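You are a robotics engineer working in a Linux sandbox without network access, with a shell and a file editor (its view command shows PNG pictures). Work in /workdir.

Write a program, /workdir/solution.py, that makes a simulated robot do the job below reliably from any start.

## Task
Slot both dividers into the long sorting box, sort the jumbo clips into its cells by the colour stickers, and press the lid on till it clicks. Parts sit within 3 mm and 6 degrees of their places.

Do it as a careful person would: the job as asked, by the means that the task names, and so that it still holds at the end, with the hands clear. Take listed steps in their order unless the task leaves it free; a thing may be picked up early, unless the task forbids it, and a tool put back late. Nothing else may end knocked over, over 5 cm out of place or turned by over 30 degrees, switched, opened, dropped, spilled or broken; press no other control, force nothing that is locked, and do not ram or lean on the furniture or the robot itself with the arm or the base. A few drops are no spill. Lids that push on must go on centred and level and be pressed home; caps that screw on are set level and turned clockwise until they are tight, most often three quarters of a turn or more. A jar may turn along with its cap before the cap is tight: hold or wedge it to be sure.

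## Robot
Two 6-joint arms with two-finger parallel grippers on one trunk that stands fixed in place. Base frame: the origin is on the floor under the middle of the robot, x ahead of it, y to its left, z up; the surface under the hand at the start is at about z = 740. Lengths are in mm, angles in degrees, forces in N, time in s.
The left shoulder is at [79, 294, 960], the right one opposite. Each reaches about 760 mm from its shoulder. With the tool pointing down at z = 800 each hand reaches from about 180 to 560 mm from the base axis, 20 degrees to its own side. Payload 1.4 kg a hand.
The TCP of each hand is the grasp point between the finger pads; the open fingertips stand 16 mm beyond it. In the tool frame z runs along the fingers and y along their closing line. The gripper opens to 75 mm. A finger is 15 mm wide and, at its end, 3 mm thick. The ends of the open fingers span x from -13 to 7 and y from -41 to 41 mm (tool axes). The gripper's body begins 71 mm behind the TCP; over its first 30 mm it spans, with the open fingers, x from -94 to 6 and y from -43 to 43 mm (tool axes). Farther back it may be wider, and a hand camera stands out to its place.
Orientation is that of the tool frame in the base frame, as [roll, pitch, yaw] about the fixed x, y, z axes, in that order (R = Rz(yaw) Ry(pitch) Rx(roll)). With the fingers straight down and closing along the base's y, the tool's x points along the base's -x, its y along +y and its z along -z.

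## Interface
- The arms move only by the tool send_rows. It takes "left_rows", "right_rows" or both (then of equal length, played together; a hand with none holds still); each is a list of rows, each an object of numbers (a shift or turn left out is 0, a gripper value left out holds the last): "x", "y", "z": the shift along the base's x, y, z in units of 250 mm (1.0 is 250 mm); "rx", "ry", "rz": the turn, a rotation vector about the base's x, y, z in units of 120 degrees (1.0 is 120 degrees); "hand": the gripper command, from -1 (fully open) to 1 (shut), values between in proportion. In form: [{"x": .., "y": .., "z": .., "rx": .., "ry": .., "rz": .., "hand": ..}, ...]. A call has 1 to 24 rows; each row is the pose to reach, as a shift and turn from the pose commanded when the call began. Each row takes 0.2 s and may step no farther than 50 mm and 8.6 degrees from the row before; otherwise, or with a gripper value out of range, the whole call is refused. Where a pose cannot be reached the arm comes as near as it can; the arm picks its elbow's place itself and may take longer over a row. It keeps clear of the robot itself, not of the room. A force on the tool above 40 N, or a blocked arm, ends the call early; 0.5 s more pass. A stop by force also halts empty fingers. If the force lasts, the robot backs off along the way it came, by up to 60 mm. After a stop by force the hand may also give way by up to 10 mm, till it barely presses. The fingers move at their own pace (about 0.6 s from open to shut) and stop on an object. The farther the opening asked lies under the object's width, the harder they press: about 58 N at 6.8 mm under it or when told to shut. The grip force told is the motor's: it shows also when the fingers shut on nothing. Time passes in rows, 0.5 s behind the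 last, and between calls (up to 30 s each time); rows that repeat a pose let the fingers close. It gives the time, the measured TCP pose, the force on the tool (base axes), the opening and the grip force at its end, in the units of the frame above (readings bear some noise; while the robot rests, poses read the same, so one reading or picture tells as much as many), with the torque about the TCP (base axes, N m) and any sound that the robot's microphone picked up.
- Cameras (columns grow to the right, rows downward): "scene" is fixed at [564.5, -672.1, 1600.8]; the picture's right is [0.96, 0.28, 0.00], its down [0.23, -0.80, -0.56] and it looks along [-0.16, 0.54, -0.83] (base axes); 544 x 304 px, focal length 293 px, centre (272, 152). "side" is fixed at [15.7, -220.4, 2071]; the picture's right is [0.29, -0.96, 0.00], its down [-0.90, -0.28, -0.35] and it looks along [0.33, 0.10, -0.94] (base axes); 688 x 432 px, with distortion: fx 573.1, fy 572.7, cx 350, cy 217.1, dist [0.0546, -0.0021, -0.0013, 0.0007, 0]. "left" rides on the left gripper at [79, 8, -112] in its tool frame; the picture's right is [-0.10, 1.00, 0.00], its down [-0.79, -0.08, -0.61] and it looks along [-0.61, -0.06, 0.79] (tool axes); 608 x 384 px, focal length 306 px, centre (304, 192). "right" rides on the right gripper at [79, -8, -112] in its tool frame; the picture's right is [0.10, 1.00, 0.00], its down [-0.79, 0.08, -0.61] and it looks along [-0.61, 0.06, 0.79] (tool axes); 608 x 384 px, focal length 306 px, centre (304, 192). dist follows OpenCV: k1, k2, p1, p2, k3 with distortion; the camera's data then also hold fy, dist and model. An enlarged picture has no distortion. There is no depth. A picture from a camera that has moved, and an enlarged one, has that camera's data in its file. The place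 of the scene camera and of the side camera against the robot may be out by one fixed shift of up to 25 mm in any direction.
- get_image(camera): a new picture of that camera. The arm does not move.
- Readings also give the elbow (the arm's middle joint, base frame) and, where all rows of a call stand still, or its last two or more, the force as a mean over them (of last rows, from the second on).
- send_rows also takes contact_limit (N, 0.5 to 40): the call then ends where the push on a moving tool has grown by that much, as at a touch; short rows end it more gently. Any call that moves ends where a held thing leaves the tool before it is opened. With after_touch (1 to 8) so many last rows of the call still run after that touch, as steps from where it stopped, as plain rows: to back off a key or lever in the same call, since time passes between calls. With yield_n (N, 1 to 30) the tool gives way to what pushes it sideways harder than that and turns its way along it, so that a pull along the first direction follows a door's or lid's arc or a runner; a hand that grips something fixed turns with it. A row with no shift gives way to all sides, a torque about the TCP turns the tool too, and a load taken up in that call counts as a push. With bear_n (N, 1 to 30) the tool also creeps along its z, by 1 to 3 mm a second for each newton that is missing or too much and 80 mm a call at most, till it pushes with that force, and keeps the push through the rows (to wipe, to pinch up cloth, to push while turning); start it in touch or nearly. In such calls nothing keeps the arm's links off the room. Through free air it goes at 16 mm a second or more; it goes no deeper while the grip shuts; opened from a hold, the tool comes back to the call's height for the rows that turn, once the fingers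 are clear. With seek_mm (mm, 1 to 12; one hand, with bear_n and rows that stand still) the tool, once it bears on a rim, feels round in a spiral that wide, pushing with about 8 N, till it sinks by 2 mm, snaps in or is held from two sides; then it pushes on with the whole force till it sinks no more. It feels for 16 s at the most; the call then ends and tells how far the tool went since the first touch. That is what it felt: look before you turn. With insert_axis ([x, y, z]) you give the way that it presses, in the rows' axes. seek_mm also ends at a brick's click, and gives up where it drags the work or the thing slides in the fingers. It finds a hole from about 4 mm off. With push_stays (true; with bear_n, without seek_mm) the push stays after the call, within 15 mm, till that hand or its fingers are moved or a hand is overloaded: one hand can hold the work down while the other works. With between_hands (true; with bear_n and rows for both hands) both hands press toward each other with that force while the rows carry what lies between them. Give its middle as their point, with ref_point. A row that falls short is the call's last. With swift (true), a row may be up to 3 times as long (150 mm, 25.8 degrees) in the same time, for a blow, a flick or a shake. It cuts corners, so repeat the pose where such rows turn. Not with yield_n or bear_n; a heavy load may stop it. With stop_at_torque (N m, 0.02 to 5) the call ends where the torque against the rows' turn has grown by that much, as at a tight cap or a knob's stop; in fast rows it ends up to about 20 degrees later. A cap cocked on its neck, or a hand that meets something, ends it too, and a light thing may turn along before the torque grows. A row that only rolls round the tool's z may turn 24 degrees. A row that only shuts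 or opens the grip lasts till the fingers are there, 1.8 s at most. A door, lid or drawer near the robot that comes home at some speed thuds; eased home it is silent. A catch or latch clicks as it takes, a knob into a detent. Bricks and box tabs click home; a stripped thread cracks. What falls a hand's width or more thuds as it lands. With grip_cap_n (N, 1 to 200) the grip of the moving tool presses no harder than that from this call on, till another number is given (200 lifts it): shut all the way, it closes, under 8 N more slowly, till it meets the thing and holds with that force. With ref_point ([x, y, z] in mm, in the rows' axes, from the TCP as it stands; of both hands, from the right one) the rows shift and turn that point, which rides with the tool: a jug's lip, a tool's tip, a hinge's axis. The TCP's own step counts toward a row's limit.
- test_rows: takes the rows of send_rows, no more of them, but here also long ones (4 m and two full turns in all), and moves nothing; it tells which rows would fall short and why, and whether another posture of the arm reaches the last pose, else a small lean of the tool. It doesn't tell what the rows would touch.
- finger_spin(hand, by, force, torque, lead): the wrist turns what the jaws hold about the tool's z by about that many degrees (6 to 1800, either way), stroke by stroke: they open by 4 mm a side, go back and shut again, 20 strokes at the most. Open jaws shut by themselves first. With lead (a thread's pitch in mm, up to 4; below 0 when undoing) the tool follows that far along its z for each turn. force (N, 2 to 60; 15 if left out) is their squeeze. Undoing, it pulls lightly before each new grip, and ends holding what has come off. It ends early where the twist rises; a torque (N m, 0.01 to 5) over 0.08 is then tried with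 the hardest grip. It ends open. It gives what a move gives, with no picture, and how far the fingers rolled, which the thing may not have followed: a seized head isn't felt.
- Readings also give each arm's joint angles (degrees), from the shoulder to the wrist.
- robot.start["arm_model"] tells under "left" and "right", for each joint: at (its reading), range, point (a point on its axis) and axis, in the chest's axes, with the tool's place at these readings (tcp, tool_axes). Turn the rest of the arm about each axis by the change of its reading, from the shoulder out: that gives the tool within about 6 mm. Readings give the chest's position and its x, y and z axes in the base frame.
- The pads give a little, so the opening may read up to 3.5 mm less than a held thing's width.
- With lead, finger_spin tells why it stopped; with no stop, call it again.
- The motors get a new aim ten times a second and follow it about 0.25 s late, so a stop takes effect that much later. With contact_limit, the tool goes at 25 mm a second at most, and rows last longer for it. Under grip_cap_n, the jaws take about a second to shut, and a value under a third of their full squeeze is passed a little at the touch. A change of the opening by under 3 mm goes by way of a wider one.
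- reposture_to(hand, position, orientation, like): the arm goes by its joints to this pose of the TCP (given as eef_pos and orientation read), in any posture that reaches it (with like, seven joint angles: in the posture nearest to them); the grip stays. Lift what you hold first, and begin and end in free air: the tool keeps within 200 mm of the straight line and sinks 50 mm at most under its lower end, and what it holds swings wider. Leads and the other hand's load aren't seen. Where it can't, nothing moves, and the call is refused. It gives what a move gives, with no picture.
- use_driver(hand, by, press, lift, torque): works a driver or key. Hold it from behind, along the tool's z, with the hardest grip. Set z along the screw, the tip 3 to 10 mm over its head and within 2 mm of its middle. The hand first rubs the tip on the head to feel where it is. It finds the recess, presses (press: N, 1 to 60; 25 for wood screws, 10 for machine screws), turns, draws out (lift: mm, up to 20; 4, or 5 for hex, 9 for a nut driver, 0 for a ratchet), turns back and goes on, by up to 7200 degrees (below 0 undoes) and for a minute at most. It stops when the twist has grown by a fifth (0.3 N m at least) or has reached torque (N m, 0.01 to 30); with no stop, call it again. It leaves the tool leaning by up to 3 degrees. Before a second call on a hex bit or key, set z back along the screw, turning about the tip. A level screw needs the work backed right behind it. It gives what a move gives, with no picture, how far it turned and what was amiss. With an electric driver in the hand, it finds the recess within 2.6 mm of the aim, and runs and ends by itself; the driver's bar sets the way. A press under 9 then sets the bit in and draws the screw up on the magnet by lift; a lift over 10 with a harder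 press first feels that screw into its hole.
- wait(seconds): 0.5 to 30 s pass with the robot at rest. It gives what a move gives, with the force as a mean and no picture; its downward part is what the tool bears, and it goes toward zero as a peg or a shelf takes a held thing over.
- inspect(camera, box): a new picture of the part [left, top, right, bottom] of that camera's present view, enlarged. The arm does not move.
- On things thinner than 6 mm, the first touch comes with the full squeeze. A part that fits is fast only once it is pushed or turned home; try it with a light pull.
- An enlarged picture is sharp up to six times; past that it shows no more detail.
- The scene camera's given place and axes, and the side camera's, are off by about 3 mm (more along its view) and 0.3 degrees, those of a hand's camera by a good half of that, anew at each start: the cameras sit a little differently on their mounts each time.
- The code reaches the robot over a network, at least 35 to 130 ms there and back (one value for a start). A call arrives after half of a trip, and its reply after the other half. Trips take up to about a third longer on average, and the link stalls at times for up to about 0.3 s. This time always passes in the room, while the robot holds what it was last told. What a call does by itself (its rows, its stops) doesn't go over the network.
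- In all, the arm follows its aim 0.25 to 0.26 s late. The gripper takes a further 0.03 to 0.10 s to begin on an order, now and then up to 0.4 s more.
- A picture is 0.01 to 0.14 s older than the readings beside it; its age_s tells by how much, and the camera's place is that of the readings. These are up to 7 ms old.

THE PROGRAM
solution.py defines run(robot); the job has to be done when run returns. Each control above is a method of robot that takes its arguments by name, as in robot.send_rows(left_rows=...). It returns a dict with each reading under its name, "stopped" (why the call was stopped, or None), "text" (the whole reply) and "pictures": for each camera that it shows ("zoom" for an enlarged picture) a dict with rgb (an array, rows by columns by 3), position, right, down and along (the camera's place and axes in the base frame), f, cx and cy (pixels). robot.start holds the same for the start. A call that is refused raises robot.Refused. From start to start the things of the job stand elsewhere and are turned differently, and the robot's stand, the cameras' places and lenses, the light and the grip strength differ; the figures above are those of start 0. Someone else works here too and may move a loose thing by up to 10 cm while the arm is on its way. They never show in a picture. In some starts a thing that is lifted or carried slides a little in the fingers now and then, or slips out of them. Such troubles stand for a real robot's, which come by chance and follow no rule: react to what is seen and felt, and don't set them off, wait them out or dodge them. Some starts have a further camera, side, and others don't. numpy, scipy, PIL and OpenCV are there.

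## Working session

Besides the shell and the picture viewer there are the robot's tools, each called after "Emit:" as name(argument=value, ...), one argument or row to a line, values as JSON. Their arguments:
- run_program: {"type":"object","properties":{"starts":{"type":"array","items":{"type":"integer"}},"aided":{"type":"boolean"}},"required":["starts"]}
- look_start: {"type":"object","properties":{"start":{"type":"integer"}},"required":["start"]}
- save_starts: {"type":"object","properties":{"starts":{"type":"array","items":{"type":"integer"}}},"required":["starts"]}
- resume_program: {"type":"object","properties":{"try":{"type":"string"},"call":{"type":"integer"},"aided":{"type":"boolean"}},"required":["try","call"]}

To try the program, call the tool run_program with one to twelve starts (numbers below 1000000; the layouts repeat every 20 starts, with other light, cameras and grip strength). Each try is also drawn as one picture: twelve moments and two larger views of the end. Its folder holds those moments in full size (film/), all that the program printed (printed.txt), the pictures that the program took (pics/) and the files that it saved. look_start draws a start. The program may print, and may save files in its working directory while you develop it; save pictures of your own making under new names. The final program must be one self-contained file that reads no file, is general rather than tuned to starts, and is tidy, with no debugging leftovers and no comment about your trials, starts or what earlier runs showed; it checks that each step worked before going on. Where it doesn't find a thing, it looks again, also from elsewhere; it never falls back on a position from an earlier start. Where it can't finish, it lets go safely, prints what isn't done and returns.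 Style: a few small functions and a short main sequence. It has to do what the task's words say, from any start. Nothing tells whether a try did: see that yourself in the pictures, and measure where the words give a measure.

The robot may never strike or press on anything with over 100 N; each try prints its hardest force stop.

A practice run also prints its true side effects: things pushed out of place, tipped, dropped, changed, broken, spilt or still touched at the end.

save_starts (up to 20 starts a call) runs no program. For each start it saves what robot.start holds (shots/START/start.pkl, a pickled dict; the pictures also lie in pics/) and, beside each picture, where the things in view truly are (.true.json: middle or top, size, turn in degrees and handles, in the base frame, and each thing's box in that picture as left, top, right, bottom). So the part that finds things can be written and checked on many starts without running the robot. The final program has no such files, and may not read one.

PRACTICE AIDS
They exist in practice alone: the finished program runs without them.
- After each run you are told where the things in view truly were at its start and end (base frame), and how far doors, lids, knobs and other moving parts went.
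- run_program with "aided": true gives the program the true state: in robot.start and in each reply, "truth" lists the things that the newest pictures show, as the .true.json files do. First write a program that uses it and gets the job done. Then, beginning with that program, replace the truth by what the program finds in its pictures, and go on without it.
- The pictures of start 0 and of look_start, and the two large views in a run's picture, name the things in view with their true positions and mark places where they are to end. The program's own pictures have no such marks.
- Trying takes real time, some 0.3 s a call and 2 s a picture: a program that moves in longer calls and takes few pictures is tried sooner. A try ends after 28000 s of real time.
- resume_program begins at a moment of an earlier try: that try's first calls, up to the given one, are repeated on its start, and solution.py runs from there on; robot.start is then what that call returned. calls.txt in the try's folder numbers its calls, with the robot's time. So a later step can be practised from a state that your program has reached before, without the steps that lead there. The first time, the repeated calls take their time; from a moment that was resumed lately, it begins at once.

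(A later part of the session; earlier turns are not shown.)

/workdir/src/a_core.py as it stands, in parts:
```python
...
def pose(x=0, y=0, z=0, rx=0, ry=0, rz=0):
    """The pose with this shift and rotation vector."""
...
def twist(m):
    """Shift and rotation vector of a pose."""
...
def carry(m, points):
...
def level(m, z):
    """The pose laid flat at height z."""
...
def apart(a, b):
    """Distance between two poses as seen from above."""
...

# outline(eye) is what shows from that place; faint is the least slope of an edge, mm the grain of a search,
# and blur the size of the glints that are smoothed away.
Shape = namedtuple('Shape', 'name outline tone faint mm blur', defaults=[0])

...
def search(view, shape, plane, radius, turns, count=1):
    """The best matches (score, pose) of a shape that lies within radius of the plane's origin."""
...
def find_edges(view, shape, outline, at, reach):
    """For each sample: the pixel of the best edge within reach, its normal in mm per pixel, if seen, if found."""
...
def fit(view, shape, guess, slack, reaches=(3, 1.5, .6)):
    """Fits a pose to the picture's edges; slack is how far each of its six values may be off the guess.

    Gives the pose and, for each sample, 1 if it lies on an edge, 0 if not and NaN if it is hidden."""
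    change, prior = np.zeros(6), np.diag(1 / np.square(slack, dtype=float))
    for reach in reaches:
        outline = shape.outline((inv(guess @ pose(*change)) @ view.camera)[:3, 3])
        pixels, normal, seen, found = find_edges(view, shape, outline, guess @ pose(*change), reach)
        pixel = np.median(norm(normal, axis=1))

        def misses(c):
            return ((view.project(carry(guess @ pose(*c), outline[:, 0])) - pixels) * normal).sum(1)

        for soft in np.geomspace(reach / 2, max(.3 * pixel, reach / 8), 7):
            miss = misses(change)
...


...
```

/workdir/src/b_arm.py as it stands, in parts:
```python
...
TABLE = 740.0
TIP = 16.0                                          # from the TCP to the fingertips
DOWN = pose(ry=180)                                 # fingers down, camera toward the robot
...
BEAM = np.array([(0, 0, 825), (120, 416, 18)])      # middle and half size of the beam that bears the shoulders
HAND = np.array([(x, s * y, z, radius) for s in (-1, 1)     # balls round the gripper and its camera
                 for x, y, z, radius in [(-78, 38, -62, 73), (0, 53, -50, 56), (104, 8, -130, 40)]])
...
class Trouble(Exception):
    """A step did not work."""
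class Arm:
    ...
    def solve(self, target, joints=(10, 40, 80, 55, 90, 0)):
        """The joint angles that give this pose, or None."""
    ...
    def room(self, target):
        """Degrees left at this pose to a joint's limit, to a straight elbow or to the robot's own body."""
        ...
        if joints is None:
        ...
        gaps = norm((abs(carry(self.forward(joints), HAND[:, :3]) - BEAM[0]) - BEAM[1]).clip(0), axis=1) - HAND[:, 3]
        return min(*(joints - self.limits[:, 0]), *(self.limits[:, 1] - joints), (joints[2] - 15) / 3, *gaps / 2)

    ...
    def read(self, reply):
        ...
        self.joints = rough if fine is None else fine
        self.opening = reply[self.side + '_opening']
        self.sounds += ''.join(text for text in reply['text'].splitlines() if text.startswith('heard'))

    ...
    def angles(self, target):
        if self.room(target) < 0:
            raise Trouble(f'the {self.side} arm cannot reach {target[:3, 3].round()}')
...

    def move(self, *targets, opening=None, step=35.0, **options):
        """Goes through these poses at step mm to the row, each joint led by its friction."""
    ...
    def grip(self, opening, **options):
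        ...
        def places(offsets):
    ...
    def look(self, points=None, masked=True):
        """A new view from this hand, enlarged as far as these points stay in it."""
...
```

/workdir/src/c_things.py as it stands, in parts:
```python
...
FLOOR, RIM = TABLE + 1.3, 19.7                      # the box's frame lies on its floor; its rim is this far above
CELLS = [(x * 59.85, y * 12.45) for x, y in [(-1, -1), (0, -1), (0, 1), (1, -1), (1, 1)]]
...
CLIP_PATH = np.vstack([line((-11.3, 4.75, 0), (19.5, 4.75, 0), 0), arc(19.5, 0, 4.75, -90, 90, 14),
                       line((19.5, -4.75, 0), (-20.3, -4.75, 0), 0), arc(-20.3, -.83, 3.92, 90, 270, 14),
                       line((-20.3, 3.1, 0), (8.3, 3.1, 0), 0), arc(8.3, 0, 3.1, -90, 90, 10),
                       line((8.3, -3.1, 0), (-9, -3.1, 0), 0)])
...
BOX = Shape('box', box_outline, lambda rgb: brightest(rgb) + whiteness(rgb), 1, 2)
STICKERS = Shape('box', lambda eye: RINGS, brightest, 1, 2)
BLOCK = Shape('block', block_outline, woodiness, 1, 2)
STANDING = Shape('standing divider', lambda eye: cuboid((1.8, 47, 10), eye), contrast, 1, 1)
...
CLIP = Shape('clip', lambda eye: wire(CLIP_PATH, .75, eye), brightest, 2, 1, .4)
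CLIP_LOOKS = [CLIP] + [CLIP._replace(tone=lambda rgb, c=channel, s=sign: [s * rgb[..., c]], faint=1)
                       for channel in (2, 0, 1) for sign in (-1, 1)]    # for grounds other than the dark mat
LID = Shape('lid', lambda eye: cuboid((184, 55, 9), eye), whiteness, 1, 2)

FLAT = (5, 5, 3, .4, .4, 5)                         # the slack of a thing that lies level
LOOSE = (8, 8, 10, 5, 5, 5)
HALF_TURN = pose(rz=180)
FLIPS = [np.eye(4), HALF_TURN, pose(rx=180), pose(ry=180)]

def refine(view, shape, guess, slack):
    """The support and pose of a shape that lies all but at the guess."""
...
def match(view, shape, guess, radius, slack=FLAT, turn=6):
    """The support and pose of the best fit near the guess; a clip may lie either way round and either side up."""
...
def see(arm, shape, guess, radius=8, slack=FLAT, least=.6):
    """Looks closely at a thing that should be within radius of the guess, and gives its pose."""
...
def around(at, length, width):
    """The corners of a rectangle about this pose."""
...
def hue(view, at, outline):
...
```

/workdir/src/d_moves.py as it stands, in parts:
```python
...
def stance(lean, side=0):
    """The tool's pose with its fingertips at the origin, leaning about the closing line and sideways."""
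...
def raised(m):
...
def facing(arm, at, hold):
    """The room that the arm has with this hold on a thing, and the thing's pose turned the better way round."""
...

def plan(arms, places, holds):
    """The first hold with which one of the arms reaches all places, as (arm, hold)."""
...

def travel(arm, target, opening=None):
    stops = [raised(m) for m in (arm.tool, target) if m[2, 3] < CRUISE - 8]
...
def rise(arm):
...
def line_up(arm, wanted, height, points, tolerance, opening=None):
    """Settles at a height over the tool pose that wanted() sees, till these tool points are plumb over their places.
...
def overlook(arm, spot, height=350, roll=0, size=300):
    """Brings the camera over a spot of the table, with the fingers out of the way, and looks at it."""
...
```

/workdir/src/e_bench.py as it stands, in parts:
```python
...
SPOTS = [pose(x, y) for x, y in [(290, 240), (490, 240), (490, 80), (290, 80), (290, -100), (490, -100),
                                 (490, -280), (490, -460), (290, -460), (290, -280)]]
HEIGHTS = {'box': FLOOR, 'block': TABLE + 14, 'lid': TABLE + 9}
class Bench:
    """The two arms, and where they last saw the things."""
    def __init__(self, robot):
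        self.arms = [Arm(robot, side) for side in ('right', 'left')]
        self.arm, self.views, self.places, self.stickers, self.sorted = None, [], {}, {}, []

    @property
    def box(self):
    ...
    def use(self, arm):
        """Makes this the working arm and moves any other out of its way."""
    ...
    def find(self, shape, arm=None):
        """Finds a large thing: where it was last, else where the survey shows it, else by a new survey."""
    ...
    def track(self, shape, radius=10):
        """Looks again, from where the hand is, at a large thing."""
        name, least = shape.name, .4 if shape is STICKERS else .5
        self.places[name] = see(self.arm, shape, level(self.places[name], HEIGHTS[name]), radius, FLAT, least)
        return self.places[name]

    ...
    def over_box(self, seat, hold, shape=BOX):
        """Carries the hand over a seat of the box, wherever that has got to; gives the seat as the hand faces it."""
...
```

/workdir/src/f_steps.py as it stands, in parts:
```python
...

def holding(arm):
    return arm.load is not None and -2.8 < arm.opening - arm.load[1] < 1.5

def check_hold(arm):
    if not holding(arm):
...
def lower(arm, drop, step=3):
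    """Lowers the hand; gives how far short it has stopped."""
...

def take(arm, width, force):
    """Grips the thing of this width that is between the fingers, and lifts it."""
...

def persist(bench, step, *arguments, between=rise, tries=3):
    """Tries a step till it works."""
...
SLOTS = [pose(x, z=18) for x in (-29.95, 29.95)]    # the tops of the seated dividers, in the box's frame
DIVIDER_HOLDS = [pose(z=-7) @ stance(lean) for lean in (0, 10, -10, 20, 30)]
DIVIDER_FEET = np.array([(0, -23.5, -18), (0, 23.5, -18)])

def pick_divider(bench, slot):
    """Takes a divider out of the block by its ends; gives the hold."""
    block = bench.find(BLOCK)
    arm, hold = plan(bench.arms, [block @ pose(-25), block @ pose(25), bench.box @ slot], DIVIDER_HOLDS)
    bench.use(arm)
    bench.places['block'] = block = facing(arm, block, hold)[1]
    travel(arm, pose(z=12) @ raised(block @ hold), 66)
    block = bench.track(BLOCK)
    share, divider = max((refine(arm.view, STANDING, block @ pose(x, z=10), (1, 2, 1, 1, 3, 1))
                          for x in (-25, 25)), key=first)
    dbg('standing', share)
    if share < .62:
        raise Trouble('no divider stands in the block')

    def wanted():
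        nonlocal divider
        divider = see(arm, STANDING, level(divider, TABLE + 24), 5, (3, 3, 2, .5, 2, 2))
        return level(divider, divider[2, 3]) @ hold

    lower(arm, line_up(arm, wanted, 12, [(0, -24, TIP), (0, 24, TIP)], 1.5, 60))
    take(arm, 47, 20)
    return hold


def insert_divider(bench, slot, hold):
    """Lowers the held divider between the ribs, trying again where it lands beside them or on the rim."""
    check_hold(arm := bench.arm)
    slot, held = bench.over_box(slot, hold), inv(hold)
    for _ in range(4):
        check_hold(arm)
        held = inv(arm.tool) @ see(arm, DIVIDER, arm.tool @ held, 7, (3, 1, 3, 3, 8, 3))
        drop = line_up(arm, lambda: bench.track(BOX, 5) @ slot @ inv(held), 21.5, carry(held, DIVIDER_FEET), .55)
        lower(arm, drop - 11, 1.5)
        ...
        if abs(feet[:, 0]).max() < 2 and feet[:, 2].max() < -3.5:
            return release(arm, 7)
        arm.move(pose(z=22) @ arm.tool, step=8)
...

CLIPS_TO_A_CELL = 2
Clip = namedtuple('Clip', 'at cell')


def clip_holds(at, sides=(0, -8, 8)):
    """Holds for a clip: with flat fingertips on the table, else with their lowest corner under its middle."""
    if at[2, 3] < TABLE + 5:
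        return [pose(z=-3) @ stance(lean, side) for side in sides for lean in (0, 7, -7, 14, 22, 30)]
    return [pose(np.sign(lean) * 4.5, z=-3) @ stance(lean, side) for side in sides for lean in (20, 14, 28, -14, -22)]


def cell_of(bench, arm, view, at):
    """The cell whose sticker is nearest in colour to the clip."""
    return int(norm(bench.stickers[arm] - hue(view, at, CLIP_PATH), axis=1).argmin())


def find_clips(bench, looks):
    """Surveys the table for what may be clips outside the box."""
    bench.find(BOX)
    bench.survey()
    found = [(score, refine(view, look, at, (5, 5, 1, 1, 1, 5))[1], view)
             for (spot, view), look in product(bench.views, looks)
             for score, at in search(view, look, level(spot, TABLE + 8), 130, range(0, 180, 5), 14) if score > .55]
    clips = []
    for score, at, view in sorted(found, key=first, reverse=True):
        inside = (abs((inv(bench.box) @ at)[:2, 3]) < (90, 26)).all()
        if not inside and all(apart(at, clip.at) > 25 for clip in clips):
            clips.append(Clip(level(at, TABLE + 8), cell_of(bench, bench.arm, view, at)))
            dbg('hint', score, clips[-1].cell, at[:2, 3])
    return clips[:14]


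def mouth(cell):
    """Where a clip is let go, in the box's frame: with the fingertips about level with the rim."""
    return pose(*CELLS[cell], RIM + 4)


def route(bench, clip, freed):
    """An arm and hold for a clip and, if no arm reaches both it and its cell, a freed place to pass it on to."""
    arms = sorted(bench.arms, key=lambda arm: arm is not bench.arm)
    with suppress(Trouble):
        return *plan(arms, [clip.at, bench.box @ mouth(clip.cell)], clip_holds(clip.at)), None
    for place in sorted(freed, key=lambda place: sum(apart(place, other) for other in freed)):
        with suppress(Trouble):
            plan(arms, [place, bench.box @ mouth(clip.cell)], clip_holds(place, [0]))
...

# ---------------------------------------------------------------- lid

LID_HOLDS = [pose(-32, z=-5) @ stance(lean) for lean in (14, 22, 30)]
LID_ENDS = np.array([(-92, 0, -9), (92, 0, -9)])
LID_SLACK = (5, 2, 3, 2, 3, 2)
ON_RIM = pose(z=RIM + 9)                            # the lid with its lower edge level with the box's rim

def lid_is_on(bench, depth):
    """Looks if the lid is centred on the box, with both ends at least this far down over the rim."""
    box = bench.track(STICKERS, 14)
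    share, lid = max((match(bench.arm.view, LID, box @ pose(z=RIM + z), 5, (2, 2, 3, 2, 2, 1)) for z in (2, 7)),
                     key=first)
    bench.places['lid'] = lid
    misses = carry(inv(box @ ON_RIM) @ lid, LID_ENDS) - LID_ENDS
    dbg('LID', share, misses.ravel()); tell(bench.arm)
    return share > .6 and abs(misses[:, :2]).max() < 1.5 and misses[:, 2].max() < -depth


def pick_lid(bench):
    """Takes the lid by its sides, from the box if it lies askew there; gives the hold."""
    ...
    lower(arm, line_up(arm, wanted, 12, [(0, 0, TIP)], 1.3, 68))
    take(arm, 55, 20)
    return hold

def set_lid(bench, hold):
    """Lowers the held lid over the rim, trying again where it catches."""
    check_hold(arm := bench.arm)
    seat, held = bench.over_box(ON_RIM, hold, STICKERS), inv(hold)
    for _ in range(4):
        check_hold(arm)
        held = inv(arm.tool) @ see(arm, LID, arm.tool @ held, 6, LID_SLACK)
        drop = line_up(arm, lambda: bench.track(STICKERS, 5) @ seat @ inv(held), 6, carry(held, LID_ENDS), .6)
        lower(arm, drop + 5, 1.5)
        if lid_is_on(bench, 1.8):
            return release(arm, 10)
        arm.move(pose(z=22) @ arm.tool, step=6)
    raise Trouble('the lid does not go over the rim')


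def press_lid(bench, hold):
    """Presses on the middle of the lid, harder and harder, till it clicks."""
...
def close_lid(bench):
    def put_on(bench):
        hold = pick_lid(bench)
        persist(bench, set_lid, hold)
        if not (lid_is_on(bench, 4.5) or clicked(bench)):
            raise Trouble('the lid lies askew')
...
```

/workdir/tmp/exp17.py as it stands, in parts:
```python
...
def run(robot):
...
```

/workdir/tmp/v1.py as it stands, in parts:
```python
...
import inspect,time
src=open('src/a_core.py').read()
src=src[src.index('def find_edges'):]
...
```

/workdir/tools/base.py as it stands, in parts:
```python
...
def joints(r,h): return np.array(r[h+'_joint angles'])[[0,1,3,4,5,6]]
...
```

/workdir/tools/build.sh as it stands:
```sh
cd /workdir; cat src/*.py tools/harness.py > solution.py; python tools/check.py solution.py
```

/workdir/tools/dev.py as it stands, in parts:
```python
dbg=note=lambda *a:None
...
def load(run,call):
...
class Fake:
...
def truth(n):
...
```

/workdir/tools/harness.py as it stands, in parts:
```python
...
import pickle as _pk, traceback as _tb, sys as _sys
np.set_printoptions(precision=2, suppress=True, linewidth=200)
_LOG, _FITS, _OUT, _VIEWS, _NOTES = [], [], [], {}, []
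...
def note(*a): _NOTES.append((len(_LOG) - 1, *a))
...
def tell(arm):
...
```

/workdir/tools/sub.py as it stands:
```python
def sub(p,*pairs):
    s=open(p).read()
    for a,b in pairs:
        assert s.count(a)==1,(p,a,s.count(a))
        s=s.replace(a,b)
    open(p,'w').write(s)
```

```bash
cd /workdir && python - <<'E'
exec(open('tools/sub.py').read())
sub('src/a_core.py',
('''# outline(eye) is what shows from that place; faint is the least slope of an edge, mm the grain of a search,
# and blur the size of the glints that are smoothed away.
Shape = namedtuple('Shape', 'name outline tone faint mm blur', defaults=[0])''','''# outline(eye) is what shows from that place; faint is the least slope of an edge, mm the grain of a search,
# blur the size of the glints that are smoothed away, and clear how far round an edge no stronger one lies.
Shape = namedtuple('Shape', 'name outline tone faint mm blur clear', defaults=[0, 0])'''),
('''        outline = shape.outline((inv(guess @ pose(*change)) @ view.camera)[:3, 3])
        pixels, normal, seen, found = find_edges(view, shape, outline, guess @ pose(*change), reach)
''','''        at = guess @ pose(*change)
        outline = shape.outline((inv(at) @ view.camera)[:3, 3])
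        pixels, normal, seen, found = find_edges(view, shape, outline, at, max(reach, shape.clear))
'''))
sub('src/b_arm.py',
("(joints[2] - 15) / 3, *gaps / 2)","(joints[2] - 17) / 4, *gaps / 2)"),
("        self.opening = reply[self.side + '_opening']\n","        self.opening, self.squeeze = reply[self.side + '_opening'], reply[self.side + '_grasp_force']\n"),
("if self.room(target) < 0:","if self.room(target) < -2:"))
sub('src/c_things.py',("whiteness, 1, 2)\n\nFLAT","whiteness, 1, 2, clear=4)\n\nFLAT"),
("LOOSE = (8, 8, 10, 5, 5, 5)\n","LOOSE = (8, 8, 10, 5, 5, 5)\nANY_HEIGHT = (5, 5, 8, 1, 1, 5)\n"))
sub('src/e_bench.py',
('''        name, least = shape.name, .4 if shape is STICKERS else .5
        self.places[name] = see(self.arm, shape, level(self.places[name], HEIGHTS[name]), radius, FLAT, least)
''','''        name = shape.name
        self.places[name] = see(self.arm, shape, level(self.places[name], HEIGHTS[name]), radius, FLAT, .38)
'''))
s=open('src/f_steps.py').read()
a,b=s.index('def holding'),s.index('def check_hold')
s=s[:a]+'''Load = namedtuple('Load', 'taken least most')        # where the hand took a thing, and the openings that hold it


def holding(arm):
    return arm.load is not None and arm.load.least < arm.opening < arm.load.most and arm.squeeze > 2


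'''+s[b:]
a,b=s.index('def take'),s.index('def persist')
s=s[:a]+'''def take(arm, least, most, force):
    """Grips the thing between the fingers, whose width is in this range, and lifts it."""
    arm.load = Load(arm.tool, least, most)
    arm.grip(least - 1.7, grip_cap_n=force)
    for _ in range(6):
        if arm.squeeze < 5 and arm.opening > least:
            arm.grip(None)
    dbg('took', arm.opening, arm.squeeze)
    check_hold(arm)
    rise(arm)
    check_hold(arm)


def release(arm, opening):
    arm.grip(opening)
    arm.load = None
    rise(arm)


def let_go(arm):
    """Frees the hand; what it still holds is put down where it was taken."""
    with suppress(Trouble):
        if holding(arm):
            travel(arm, pose(z=10) @ arm.load.taken)
            lower(arm, line_up(arm, lambda: arm.load.taken, 10, [(0, 0, TIP)], 1.5))
        if arm.load:
            release(arm, arm.opening + 6)
    with suppress(Trouble):
        rise(arm)


'''+s[b:]
s=s.replace("take(arm, 47, 20)","take(arm, 44.2, 48.5, 20)").replace("return release(arm, 7)","return release(arm, 54)")
s=s.replace("take(arm, 55, 20)","take(arm, 52.2, 56.5, 20)")
a,b=s.index('def clip_holds'),s.index('# ---------------------------------------------------------------- lid')
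s=s[:a]+'''def clip_holds(at, sides=(0, -8, 8)):
    """Holds for a clip: with flat fingertips on the table, else with their lowest corner in a groove of the mat."""
    if at[2, 3] < TABLE + 5:
        return [pose(z=-3) @ stance(lean, side) for side in sides for lean in (0, 7, -7, 14, 22, 30)]
    return [pose(np.sign(lean) * 4.5, z=-4 - abs(side) / 10) @ stance(lean, side)
            for side in sides for lean in (20, 14, 28, 7, -14, -22)]


def cell_of(bench, arm, at):
    """The cell whose sticker is nearest in colour to the clip that the arm has just seen."""
    return int(norm(bench.stickers[arm] - hue(arm.view, at, CLIP_PATH), axis=1).argmin())


def in_box(bench, at):
    return (abs((inv(bench.box) @ at)[:2, 3]) < (90, 26)).all()


def find_clips(bench, height):
    """Surveys the table from this height for clips outside the box, with an enlarged look at each."""
    bench.find(BOX)
    bench.use(arm := bench.arms[0])
    clips = []
    for spot in SPOTS:
        view, plane, tried = overlook(arm, spot, height), level(spot, TABLE + 8), []
        hints = [hint for look in CLIP_LOOKS for hint in search(view, look, plane, 130, range(0, 360, 5), 12)]
        for score, at in sorted(hints, key=first, reverse=True):
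            known = in_box(bench, at) or any(apart(at, other) < 25 for other in tried + [clip.at for clip in clips])
            if score > .58 and len(tried) < 4 and not known:
                try:
                    at = see(arm, CLIP, at, 12, ANY_HEIGHT, .75)
                    clips.append(Clip(level(at, TABLE + 10), cell_of(bench, arm, at)))
                    dbg('hint', score, clips[-1].cell, at[:2, 3])
                except Trouble:
                    tried.append(at)
    return clips


def mouth(cell):
    """Where a clip is let go, in the box's frame: with the fingertips about level with the rim."""
    return pose(*CELLS[cell], RIM + 5)


def route(bench, clip, freed):
    """An arm and hold for a clip and, if no arm reaches both it and its cell, a freed place to pass it on to."""
    arms, goal = sorted(bench.arms, key=lambda arm: arm is not bench.arm), bench.box @ mouth(clip.cell)
    for sides in (0, -8, 8), (-15, 15), (-22, 22):
        with suppress(Trouble):
            return *plan(arms, [clip.at, goal], clip_holds(clip.at, sides)), None
        for place in sorted(freed, key=lambda place: sum(apart(place, other) for other in freed))[:5]:
            with suppress(Trouble):
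                plan(arms, [place, goal], clip_holds(place))
                return *plan(arms, [clip.at, place], clip_holds(clip.at, sides)), place
    return None, None, None


def pick_clip(arm, at, hold):
    """Picks a clip up by its sides; one that rolls onto its edge is held by its faces."""
    def wanted():
        nonlocal at
        at = see(arm, CLIP, level(at, at[2, 3]), 7, FLAT, .7)
        return at @ hold

    at = facing(arm, at, hold)[1]
    travel(arm, pose(z=22) @ at @ hold, 30)
    short = lower(arm, line_up(arm, wanted, 12, [(0, 0, TIP)], 1.5, 19))
    dbg('short', short)
    take(arm, .3, 12.5, 15)


def drop_clip(bench, cell, hold):
    """Lets the held clip go in the mouth of its cell."""
    check_hold(arm := bench.arm)
    seat = bench.over_box(mouth(cell), hold)
    with suppress(Trouble):
        held = inv(arm.tool) @ see(arm, CLIP, arm.tool @ inv(hold), 7, (4, .4, 1, 4, 6, 1), .8)
        seat = seat @ pose(-(hold @ held)[0, 3])
    lower(arm, line_up(arm, lambda: bench.track(BOX) @ seat @ hold, 6, [(0, 0, TIP)], 1.5))
    check_hold(arm)
    release(arm, 15)


def pass_clip(arm, place, hold):
    """Lays the held clip down for the other arm, and tips it over if it stands on its edge."""
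    place, on_edge = facing(arm, place, hold)[1], arm.opening < 5
    travel(arm, pose(z=15) @ place @ hold)
    lower(arm, line_up(arm, lambda: place @ hold, 11, [(0, 0, TIP)], 2))
    if on_edge:
        arm.grip(30)
        arm.move(place @ pose(z=10) @ hold, place @ pose(0, 20, 10) @ hold, step=4)
    release(arm, 30 if on_edge else 17)


def perched(bench, cell):
    """The clip, if it has not sunk into this cell but lies on the box."""
    bench.arm.grip(50)
    rim = bench.track(BOX) @ pose(*CELLS[cell], RIM)
    share, at = match(bench.arm.look(around(rim, 85, 50)), CLIP, rim, 12, (4, 4, 6, 8, 8, 5), 30)
    dbg('perched', share, at[2, 3] - FLOOR); note('cell', rim, cell)
    return [Clip(at, cell)] if share > .8 and at[2, 3] > FLOOR + 14 else []


def move_clip(bench, clip, freed):
    """Takes a clip to its cell or passes it on; gives what is left to do of it."""
    arm, hold, _ = route(bench, clip, freed)
    bench.use(arm)
    travel(arm, raised(facing(arm, clip.at, hold)[1] @ hold), 50)
    at = see(arm, CLIP, clip.at, 25, ANY_HEIGHT, .75)
    seen = Clip(level(at, at[2, 3]), cell_of(bench, arm, at))
    taker, hold, place = route(bench, seen, freed)
    if taker is not arm:
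        return [seen]
    dbg('CLIP', seen.cell, np.sort(norm(bench.stickers[arm] - hue(arm.view, at, CLIP_PATH), axis=1))[:2], arm.side, twist(hold @ DOWN)[3:5], at[:3, 3])
    pick_clip(arm, seen.at, hold)
    if place is not None:
        pass_clip(arm, pose(*(at - clip.at)[:3, 3]) @ place, hold)
        return [Clip(place, seen.cell)]
    try:
        persist(bench, drop_clip, seen.cell, hold)
    finally:
        if not holding(arm) and apart(arm.tool @ inv(hold), bench.box @ mouth(seen.cell)) < 30:
            bench.sorted.append(seen.cell)
    if not in_box(bench, clip.at):
        freed.append(clip.at)
    return perched(bench, seen.cell)


def move_clips(bench, clips, freed):
    """Works through these clips, first those that the working arm can sort by itself."""
    for _ in range(30):
        routes = [(route(bench, clip, freed), clip) for clip in clips]
        ranked = [((place is not None, arm is not bench.arm, apart(clip.at, bench.box)), clip)
                  for (arm, _, place), clip in routes if arm]
        if not ranked:
            return
        clip = min(ranked, key=first)[1]
        clips = [other for other in clips if other is not clip]
        try:
            clips += move_clip(bench, clip, [at for at in freed if all(apart(at, other.at) > 30 for other in clips)])
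        except Trouble as trouble:
            dbg('TROUBLE', trouble)
            let_go(bench.arm)


def sort_clips(bench):
    """Sorts clips till each cell has had its own and a survey shows no more."""
    freed = []
    for height in (350, 320) * 3:
        clips = find_clips(bench, height)
        if not clips and all(bench.sorted.count(cell) >= CLIPS_TO_A_CELL for cell in range(len(CELLS))):
            return
        move_clips(bench, clips, freed)
    raise Trouble('not every clip could be found and picked up')


'''+s[b:]
a,b=s.index('def lid_is_on'),s.index('def pick_lid')
s=s[:a]+'''def lid_is_on(bench, depth):
    """Looks if the lid is in line with the box, with both ends at least this far down over the rim."""
    seat = bench.track(STICKERS, 14) @ ON_RIM
    view = bench.arm.look(around(seat, 205, 75))
    share, lid = max((match(view, LID, seat @ pose(z=z), 5, (2, 2, 3, 2, 2, 1)) for z in (-7, -2)), key=first)
    bench.places['lid'] = lid
    misses = carry(inv(seat) @ lid, LID_ENDS) - LID_ENDS
    dbg('LID', share, misses.ravel()); tell(bench.arm)
    return share > .6 and (abs(misses[:, :2]) < (6, 1.5)).all() and misses[:, 2].max() < -depth


'''+s[b:]
a,b=s.index('def set_lid'),s.index('def press_lid')
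s=s[:a]+'''def set_lid(bench, hold):
    """Sees beside the box how the lid sits in the hand, and lowers it over the rim."""
    check_hold(arm := bench.arm)
    seat = facing(arm, bench.box @ ON_RIM, hold)[1]
    travel(arm, max((raised(seat @ pose(y=y) @ hold) for y in (-75, 75)), key=arm.room))
    held = inv(arm.tool) @ see(arm, LID, arm.tool @ inv(hold), 8, LID_SLACK)
    seat = bench.over_box(ON_RIM, hold, STICKERS)
    drop = line_up(arm, lambda: bench.track(STICKERS, 5) @ seat @ inv(held), 6, carry(held, LID_ENDS), .6)
    lower(arm, drop + 7, 1.5)
    if not lid_is_on(bench, 3):
        raise Trouble('the lid does not go over the rim')
    release(arm, 65)


'''+s[b:]
s=s.replace("persist(bench, set_lid, hold)\n","persist(bench, set_lid, hold, tries=6)\n")
open('src/f_steps.py','w').write(s)
E
sh tools/build.sh
cat > tmp/feas.py <<'E'
exec(open('/workdir/tools/dev.py').read())
import time
for n in range(20):
    b=Bench(Fake(n)); T=truth(n); P=lambda t,z: pose(*t['centre'][:2],z,rz=t['yaw']); b.arm=b.arms[0]; t0=time.time()
    b.places['box']=P([t for t in T if 'sorting box' in t['name']][0],FLOOR); C=[P(t,750) for t in T if 'clip' in t['name']]
    def f(arm,hold): w=twist(hold@DOWN)[3:5].round(); return '%s%d%s'%(arm.side[0],-w[1],'/%d'%w[0] if w[0] else '')
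    freed=[c for c in C if (lambda r:r[0] and abs(twist(r[1]@DOWN)[3])<9)(route(b,Clip(c,1),[]))]; out=[]
    for c in C:
        s=set()
        for cell in (0,3,4):
            a,h,p=route(b,Clip(c,cell),[x for x in freed if x is not c]); s.add('NONE' if a is None else f(a,h)+('p' if p is not None else ''))
        if s-{'r20','r14','r28'}: out.append(','.join(sorted(s)))
    try: lid=f(*plan(b.arms,[P([t for t in T if 'lid' in t['name']][0],749),b.box@ON_RIM],LID_HOLDS))
    except Trouble: lid='NONE'
    k=P([t for t in T if 'block' in t['name']][0],754)
    try: dv=[f(*plan(b.arms,[k@pose(-25),k@pose(25),b.box@s],DIVIDER_HOLDS)) for s in SLOTS]
    except Trouble: dv='NONE'
    print(n,'lid',lid,dv,' '.join(out),round(time.time()-t0))
E
python tmp/feas.py
```

```text
unused ['_sys']
0 lid r14 ['r0', 'r0'] l20,r28/-8 l20,l28/-8 l20,l28/-8 l20,r28 l20,l28/-8 l28/-8 l20/-15 21
1 lid r14 ['r0', 'r0'] r28/-8 l20/8p r-14/8,r-14/8p 14
2 lid r14 ['r0', 'r0'] NONE NONE l-22,l20 33
3 lid NONE ['r0', 'r0'] NONE l7,r20 l20,l7 l7,r20 r20,r7 l20,l7 r20,r7 l20,l7 l7,r20 20
4 lid r14 ['r0', 'r0'] l20,r28 l20,r28/-8 l20,l20p l20,r28 l20,l20p l20,r28/-8 l20,l20p l28,l28p 8
5 lid r14 ['r0', 'r0'] r-22,r28/-8 l20p,l28/-8 r28/-8 7
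6 lid r14 ['r10', 'r0'] r28/-8 l20p l20/-15p r28/-15 46
7 lid r14 ['r0', 'r0']  1
8 lid r14 ['r0', 'r0'] r20,r7 r20,r7 r20,r7 r20,r7 r20,r7 r20,r7 r20,r7 r20,r7 r20,r7 r20,r7 2
9 lid r14 ['r0', 'r0'] l20 l20 l20 l20 l20 l20 l20 1
10 lid r14 ['r0', 'r0'] l20,r28 l20,l28 l20,l28 l20,r28 1
11 lid r14 ['r0', 'r0'] l20,r28/-8 l20,l20p l20,l20p l20,r28/-8 l20,l20p l-22p,l20/8 11
12 lid r14 ['r0', 'r0'] l20,r28 l20,r28 l20,l28,r28/-8 l20,l28,l28/-8 2
13 lid r14 ['r0', 'r0'] l20,l28,r20/-8 1
14 lid r14 ['r0', 'r0'] l20,r20/-8 l20,r-22/8 l20,r-22 l20,l20p l20,r-22/8 10
15 lid r14 ['r0', 'r10'] r28/-8 l20p r20/-8 l28/8p r28/-15 30
16 lid r14 ['r0', 'r0'] l-14,r-14/8 l-14,l20p l-22,r28/-8 l-14,l20p l-14,l20p 15
17 lid r14 NONE l14,l20 1
18 lid r14 ['r0', 'r0'] l28,r20/-8 l28,r28/-8 l20p,l28 8
19 lid r14 ['r0', 'r0'] l7,r20 r20,r7 l7,r20 r20,r7 l20,l7 r20,r7 l20,l7 l7,r20 l20,l7 l20,l7 3
```

```bash
cd /workdir && python - <<'E'
exec(open('tools/sub.py').read())
s=open('src/f_steps.py').read()
def cut(a,b,new):
    global s
    s=s[:s.index(a)]+new+s[s.index(b):]
s=s.replace("for lean in (0, 10, -10, 20, 30)]","for lean in (0, 10, -10, 20, -20, 30, -30)]").replace("for lean in (14, 22, 30)]","for lean in (14, 7, 22, 0, 30, -10)]")
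cut('def pick_divider','def insert_divider','''def pick_divider(bench, slot):
    """Takes a divider out of the block by its ends; gives the hold.

    If the other divider is out of reach, the block is first drawn along by this one."""
    block = bench.find(BLOCK)
    stands = [pose(x, z=10) for x in (-25, 25) if options(bench.arms, [block @ pose(x)], DIVIDER_HOLDS)]
    arm, hold = plan(bench.arms, [bench.box @ slot] + [block @ stand for stand in stands], DIVIDER_HOLDS)
    bench.use(arm)
    for stand in stands[::-1 if slot is SLOTS[1] else 1]:
        travel(arm, pose(z=12) @ raised(facing(arm, block @ stand, hold)[1] @ hold), 66)
        block = bench.track(BLOCK)
        share, divider = refine(arm.view, STANDING, facing(arm, block @ stand, hold)[1], (1, 2, 1, 1, 3, 1))
        dbg('standing', share)
        if share > .62:
            break
    else:
        raise Trouble('no divider stands in the block')

    def wanted():
        nonlocal divider
        divider = see(arm, STANDING, level(divider, TABLE + 24), 5, (3, 3, 2, .5, 2, 2))
        return level(divider, divider[2, 3]) @ hold

    lower(arm, line_up(arm, wanted, 12, [(0, -24, TIP), (0, 24, TIP)], 1.5, 60))
    grasp(arm, 44.2, 48.5, 20)
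    if len(stands) == 1 and slot is SLOTS[0]:
        arm.move(pose(*1.6 * (divider - block)[:2, 3]) @ arm.tool, step=3)
    rise(arm)
    return hold


''')
cut('def take','def release','''def grasp(arm, least, most, force):
    """Grips the thing between the fingers, whose width is in this range."""
    arm.load = Load(arm.tool, least, most)
    arm.grip(least - 1.7, grip_cap_n=force)
    for _ in range(6):
        if arm.squeeze < 5 and arm.opening > least:
            arm.grip(None)
    dbg('took', arm.opening, arm.squeeze)
    check_hold(arm)


''')
s=s.replace("    take(arm, 52.2, 56.5, 20)\n","    grasp(arm, 52.2, 56.5, 20)\n    rise(arm)\n")
cut('def clip_holds','def cell_of','''def clip_holds(at):
    """Holds for a clip, the best first: by its sides, with flat fingertips on the table, or else with their
    lowest corner in a groove of the mat; last of all by its ends."""
    flat = at[2, 3] < TABLE + 5
    return [pose(0 if flat else np.sign(lean) * 4.5, z=-4 - abs(side) / 10) @ stance(lean, side)
            for side in (0, -8, 8, -15, 15)
            for lean in ((0, 7, -7, 14, 22, 30) if flat else (20, 14, 28, 7, -14, -22))] + [END_HOLD]


''')
s=s.replace("CLIPS_TO_A_CELL = 2\n","CLIPS_TO_A_CELL = 2\nEND_HOLD = pose(z=-5, rz=90) @ stance(0)\n")
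cut('def route','def drop_clip','''def route(bench, clip):
    """An arm and hold for a clip and, if no arm reaches both it and its cell, a freed place to pass it on to."""
    arms, holds = sorted(bench.arms, key=lambda arm: arm is not bench.arm), clip_holds(clip.at)
    if direct := options(arms, [clip.at, bench.box @ mouth(clip.cell)], holds):
        return *direct, None
    place = min(bench.freed, key=lambda at: norm(at[:2, 3]), default=bench.box @ mouth(clip.cell))
    return *plan(arms, [clip.at, place], holds), place


def pick_clip(arm, at, hold):
    """Picks a clip up; one that rolls onto its edge between the fingers is held by its faces."""
    def wanted():
        nonlocal at
        at = see(arm, CLIP, level(at, at[2, 3]), 7, FLAT, .7)
        return at @ hold

    at, (least, most) = facing(arm, at, hold)[1], (47, 51) if hold is END_HOLD else (.3, 12.5)
    travel(arm, pose(z=22) @ at @ hold, most + 18)
    short = lower(arm, line_up(arm, wanted, 12, [(0, 0, TIP)], 1.5, most + 6))
    dbg('short', short)
    grasp(arm, least, most, 15)
    rise(arm)


''')
s=s.replace("    check_hold(arm)\n    release(arm, 15)","    check_hold(arm)\n    release(arm, max(15, arm.opening + 5))")
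s=s.replace('''    place, on_edge = facing''','''    check_hold(arm)
    place, on_edge = facing''')
s=s.replace("return [Clip(at, cell)] if share > .8 and at[2, 3] > FLOOR + 14 else []","return Clip(at, cell) if share > .8 and at[2, 3] > FLOOR + 14 else None")
cut('def move_clip(','# ---------------------------------------------------------------- lid','''def move_clip(bench, clip):
    """Takes a clip to its cell or passes it on; gives where it lies if it is not yet sorted."""
    arm, hold, _ = route(bench, clip)
    bench.use(arm)
    travel(arm, raised(facing(arm, clip.at, hold)[1] @ hold), 60)
    at = see(arm, CLIP, clip.at, 25, ANY_HEIGHT, .75)
    seen = Clip(level(at, at[2, 3]), cell_of(bench, arm, at))
    taker, hold, place = route(bench, seen)
    if taker is not arm:
        return seen
    dbg('CLIP', seen.cell, np.sort(norm(bench.stickers[arm] - hue(arm.view, at, CLIP_PATH), axis=1))[:2], arm.side, twist(hold @ DOWN)[3:5], at[:3, 3])
    pick_clip(arm, seen.at, hold)
    if place is not None:
        pass_clip(arm, pose(*(at - clip.at)[:3, 3]) @ place, hold)
        return Clip(place, seen.cell)
    try:
        persist(bench, drop_clip, seen.cell, hold)
    finally:
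        if not holding(arm) and apart(arm.tool @ inv(hold), bench.box @ mouth(seen.cell)) < 30:
            bench.sorted.append(seen.cell)
    if at[2, 3] > TABLE + 5 and not in_box(bench, at):
        bench.freed.append(clip.at)
    return perched(bench, seen.cell)


def sort_clips(bench):
    """Sorts clips, the nearest to the box first, till each cell has had its own and a survey shows no more."""
    for height in (350, 320) * 3:
        clips = find_clips(bench, height)
        if not clips and all(bench.sorted.count(cell) >= CLIPS_TO_A_CELL for cell in range(len(CELLS))):
            return
        for clip in sorted(clips, key=lambda clip: norm(clip.at[:2, 3] - bench.arms[0].points[0, :2])):
            try:
                for _ in range(5):
                    clip = clip and move_clip(bench, clip)
            except Trouble as trouble:
                dbg('TROUBLE', trouble)
                let_go(bench.arm)
    raise Trouble('not every clip could be found and picked up')


''')
s=s.replace("Sorts clips, the nearest to the box first, till","Sorts clips, the nearest first, till")
open('src/f_steps.py','w').write(s)
s=open('src/d_moves.py').read()
cut('def plan','def travel','''def options(arms, places, holds):
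    """The first hold with which one of the arms reaches all places, as (arm, hold), or None."""
    return next(((arm, hold) for hold, arm in product(holds, arms)
                 if all(facing(arm, at, hold)[0] > 4 for at in places)), None)


def plan(arms, places, holds):
    if choice := options(arms, places, holds):
        return choice
    raise Trouble('out of reach')


''')
open('src/d_moves.py','w').write(s)
sub('src/e_bench.py',("        self.arm, self.views, self.places, self.stickers, self.sorted = None, [], {}, {}, []\n","        self.arm, self.views, self.places, self.stickers = None, [], {}, {}\n        self.sorted, self.freed = [], []            # the cells that clips went to, and their places on the mat\n"))
s=open('tmp/feas.py').read()
s=s.replace(s[s.index("    freed=["):s.index("    for c in C:")],"    C.sort(key=lambda c:norm(c[:2,3]-b.arms[0].points[0,:2])); out=[]\n")
s=s.replace(s[s.index("            a,h,p=route"):s.index("        if s-")],"""            try: a,h,p=route(b,Clip(c,cell)); s.add(('END' if h is END_HOLD else f(a,h))+('>'+f(*plan(b.arms,[p,b.box@mouth(cell)],clip_holds(p))) if p is not None else ''))
            except Trouble: s.add('NONE')
        b.freed.append(c); s-={'r20','r14','r28','l20','l14','l28','l7','r7'}
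""").replace("[k@pose(-25),k@pose(25),b.box@s]","[k@pose(x,z=10) for x in (-25,25) if options(b.arms,[k@pose(x)],DIVIDER_HOLDS)]+[b.box@s]")
open('tmp/feas.py','w').write(s)
E
sed -i 's/options(/reach(/g' src/d_moves.py src/f_steps.py tmp/feas.py; sh tools/build.sh; python tmp/feas.py
```

```text
unused ['_sys']
0 lid r14 ['r0', 'r0'] r28/-8 l20/-15 l28/-8 l28/-8 l28/-8 l28/-8 6
1 lid r14 ['r0', 'r0'] r28/-8 r-14/8,r20/-15 l20/8>r20 9
2 lid r14 ['r0', 'r0'] NONE l-22 END,NONE 5
3 lid r7 ['r0', 'r0'] END 2
4 lid r14 ['r0', 'r0'] r28/-8 r28/-8 r28/-15 l28>r20 l28/-15 l28/-15 5
5 lid r14 ['r0', 'r0'] r28/-8 r-22,r28/-8 l28/-8,r28/-15 4
6 lid r14 ['r10', 'r0'] r28/-8 r28/-15 r28/-15 l20/-15>r20 11
7 lid r14 ['r0', 'r0']  0
8 lid r14 ['r0', 'r0']  1
9 lid r14 ['r0', 'r0']  1
10 lid r14 ['r0', 'r0']  1
11 lid r14 ['r0', 'r0'] r28/-8 r28/-8 r28/-15 l20/8,r28/-15 l20>r20 l20>r20 6
12 lid r14 ['r0', 'r0'] r28/-8 l28/-8 1
13 lid r14 ['r0', 'r0'] r20/-8 1
14 lid r14 ['r0', 'r0'] r20/-8 r-22 r-22/8 r-22/8 l20>r20 6
15 lid r14 ['r0', 'r10'] r20/-8 r28/-8 r28/-15 r28/-15 l-14/-8>r20 10
16 lid r14 ['r0', 'r0'] l-14,r-14/8 l-22,r28/-8 l-14,r-14/15 l-14,r-22/15 l-14,l20>r20 9
17 lid r14 ['r0', 'r0']  1
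18 lid r14 ['r0', 'r0'] r20/-8 r28/-8 l20>r20 5
19 lid r14 ['r0', 'r0']  3
```

```bash
cd /workdir && python - <<'E'
exec(open('/workdir/tools/dev.py').read())
b=Bench(Fake(2)); print(b.arms[0].limits.T)
for at in (pose(204,121,750,rz=-96),pose(203,37,750,rz=74)):
  for arm in b.arms:
    for lean in (0,-7,-14,7):
        h=pose(z=-5,rz=90)@stance(lean); r,m=facing(arm,at,h); j=arm.solve(m@h)
        g=norm((abs(carry(m@h, HAND[:, :3]) - BEAM[0]) - BEAM[1]).clip(0), axis=1) - HAND[:, 3]
        print(arm.side,lean,round(r,1),j.round(),g.round())
E
```

```text
[[-148.  -88.    2.  -88.    2. -118.]
 [ 173.  118.  175.   88.  178.  118.]]
right 0 4.0 [66. 54. 77. 49. 90. 72.] [85. 22.  8. 93. 34.  8.]
right -7 9.8 [63. 57. 73. 53. 83. 69.] [ 93.  30.  20. 101.  42.  20.]
right -14 12.1 [61. 61. 68. 57. 77. 66.] [101.  38.  31. 109.  49.  32.]
right 7 -2.9 [68. 51. 81. 46. 97. 74.] [75. 14. -6. 83. 26. -6.]
left 0 4.0 [ 44.  21. 137.  22.  90.  38.] [85. 22.  8. 93. 34.  8.]
left -7 9.8 [ 42.  26. 131.  29.  86.  35.] [ 93.  30.  20. 101.  42.  20.]
left -14 15.6 [ 39.  32. 125.  35.  82.  32.] [101.  38.  31. 109.  49.  32.]
left 7 -2.9 [ 48.  17. 143.  15.  95.  41.] [75. 14. -6. 83. 26. -6.]
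right 0 4.0 [ 60.  38. 106.  35.  90.  76.] [75. 12.  8. 95. 42.  8.]
right -7 9.8 [ 57.  41. 104.  37.  83.  73.] [ 83.  20.  20. 104.  49.  20.]
right -14 13.9 [ 54.  44. 101.  40.  77.  70.] [ 90.  28.  31. 111.  57.  32.]
right 7 -2.9 [ 64.  37. 108.  34.  97.  80.] [65.  5. -6. 86. 34. -6.]
left 0 4.0 [ 56.  32. 119.  30.  90.  40.] [75. 12.  8. 95. 42.  8.]
left -7 9.8 [ 54.  36. 112.  37.  86.  38.] [ 83.  20.  20. 104.  49.  20.]
left -14 13.9 [ 52.  42. 105.  44.  82.  35.] [ 90.  28.  31. 111.  57.  32.]
left 7 -2.9 [ 59.  27. 125.  22.  95.  42.] [65.  5. -6. 86. 34. -6.]
```

```bash
cd /workdir && python - <<'E'
exec(open('tools/sub.py').read())
sub('src/f_steps.py',
("END_HOLD = pose(z=-5, rz=90) @ stance(0)","END_HOLD = pose(y=-4, z=-5, rz=90) @ stance(-7)"),
("bench.box @ mouth(clip.cell)], holds):","bench.box @ mouth(clip.cell)], holds[:15]):"),
("""            for side in (0, -8, 8, -15, 15)
            for lean in ((0, 7, -7, 14, 22, 30) if flat else (20, 14, 28, 7, -14, -22))] + [END_HOLD]""",
"""            for side, lean in [*product((0, -8, 8, -15, 15), leans), *product((0, -8, 8), (-14, -22))]] + [END_HOLD]"""),
("    flat = at[2, 3] < TABLE + 5\n","    flat = at[2, 3] < TABLE + 5\n    leans = (0, 7, -7, 14, 22) if flat else (20, 14, 28, 7, 35)\n"),
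("key=lambda at: norm(at[:2, 3]), default","key=lambda at: apart(at, pose(350)), default"),
("release(arm, 30 if on_edge else 17)","release(arm, arm.opening + 7)"))
E
sh tools/build.sh; python tmp/feas.py
```

```text
unused ['_sys']
0 lid r14 ['r0', 'r0'] r35 r35 l35 l35 l35 l28/-8 3
1 lid r14 ['r0', 'r0'] r28/-8 r35/-8 l20/8>r20 5
2 lid r14 ['r0', 'r0'] END>r14,END>r20 l35 END>r14,END>r20 4
3 lid r7 ['r0', 'r0'] END>r20,END>r7 3
4 lid r14 ['r0', 'r0'] r35 r35 l35 l35 l35 l35 2
5 lid r14 ['r0', 'r0'] r35 r28/-8 l20>r20,l28/-8 4
6 lid r14 ['r10', 'r0'] r28/-8 r35/-8 l20>r20 l20/-15>r20 10
7 lid r14 ['r0', 'r0']  1
8 lid r14 ['r0', 'r0']  2
9 lid r14 ['r0', 'r0']  1
10 lid r14 ['r0', 'r0']  1
11 lid r14 ['r0', 'r0'] r35 r35 r35/-8 l35,r35/-8 l20>r20 l20>r20 4
12 lid r14 ['r0', 'r0'] r35 l35 2
13 lid r14 ['r0', 'r0'] r35 1
14 lid r14 ['r0', 'r0'] r20/-8 r35 l20>r20 l20>r20 l20>r20 6
15 lid r14 ['r0', 'r10'] r35 r28/-8 r28/-15>r20 l20>r20 l28/8>r20 12
16 lid r14 ['r0', 'r0'] l35,r35/-8 l35,r28/-8 l20>r20,l35 l20>r20,l35 l20>r20,l35 8
17 lid r14 ['r0', 'r0']  1
18 lid r14 ['r0', 'r0'] r35 r28/-8 l20>r20 4
19 lid r14 ['r0', 'r0']  2
```

```bash
cd /workdir
cat > tools/judge.py <<'E'
"""python tools/judge.py PREFIX: troubles of each run."""
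import re,glob,sys,os
for f in sorted(glob.glob(f'/workdir/runs/{sys.argv[1]}*/dbg.txt')):
    d=open(f).read().split('\n'); out=[]; prev=''
    for l in d:
        if 'TROUBLE' in l or 'Error' in l: out.append(re.sub(r'; the commanded.*|stopped in row|the \w+ arm was stopped|TROUBLE |the ','',l)[:70]+'<'+re.sub(' +',' ',prev[prev.find(']')+2:])[:16 if ' see ' in prev else 44])
        if 'STOPPED' not in l and 'TRUE' not in l and 'TROUBLE' not in l: prev=l
    print('==',f.split('/')[-2],d[-2][:6],'flips',sum('took 0.' in l and 'took 0.0' not in l or 'took 1.' in l for l in d),'n',len(out)); n=int(sys.argv[2]) if len(sys.argv)>2 else 8
    for o in out[:n]: print('   ',o)
E
```

```text
(no output)
```

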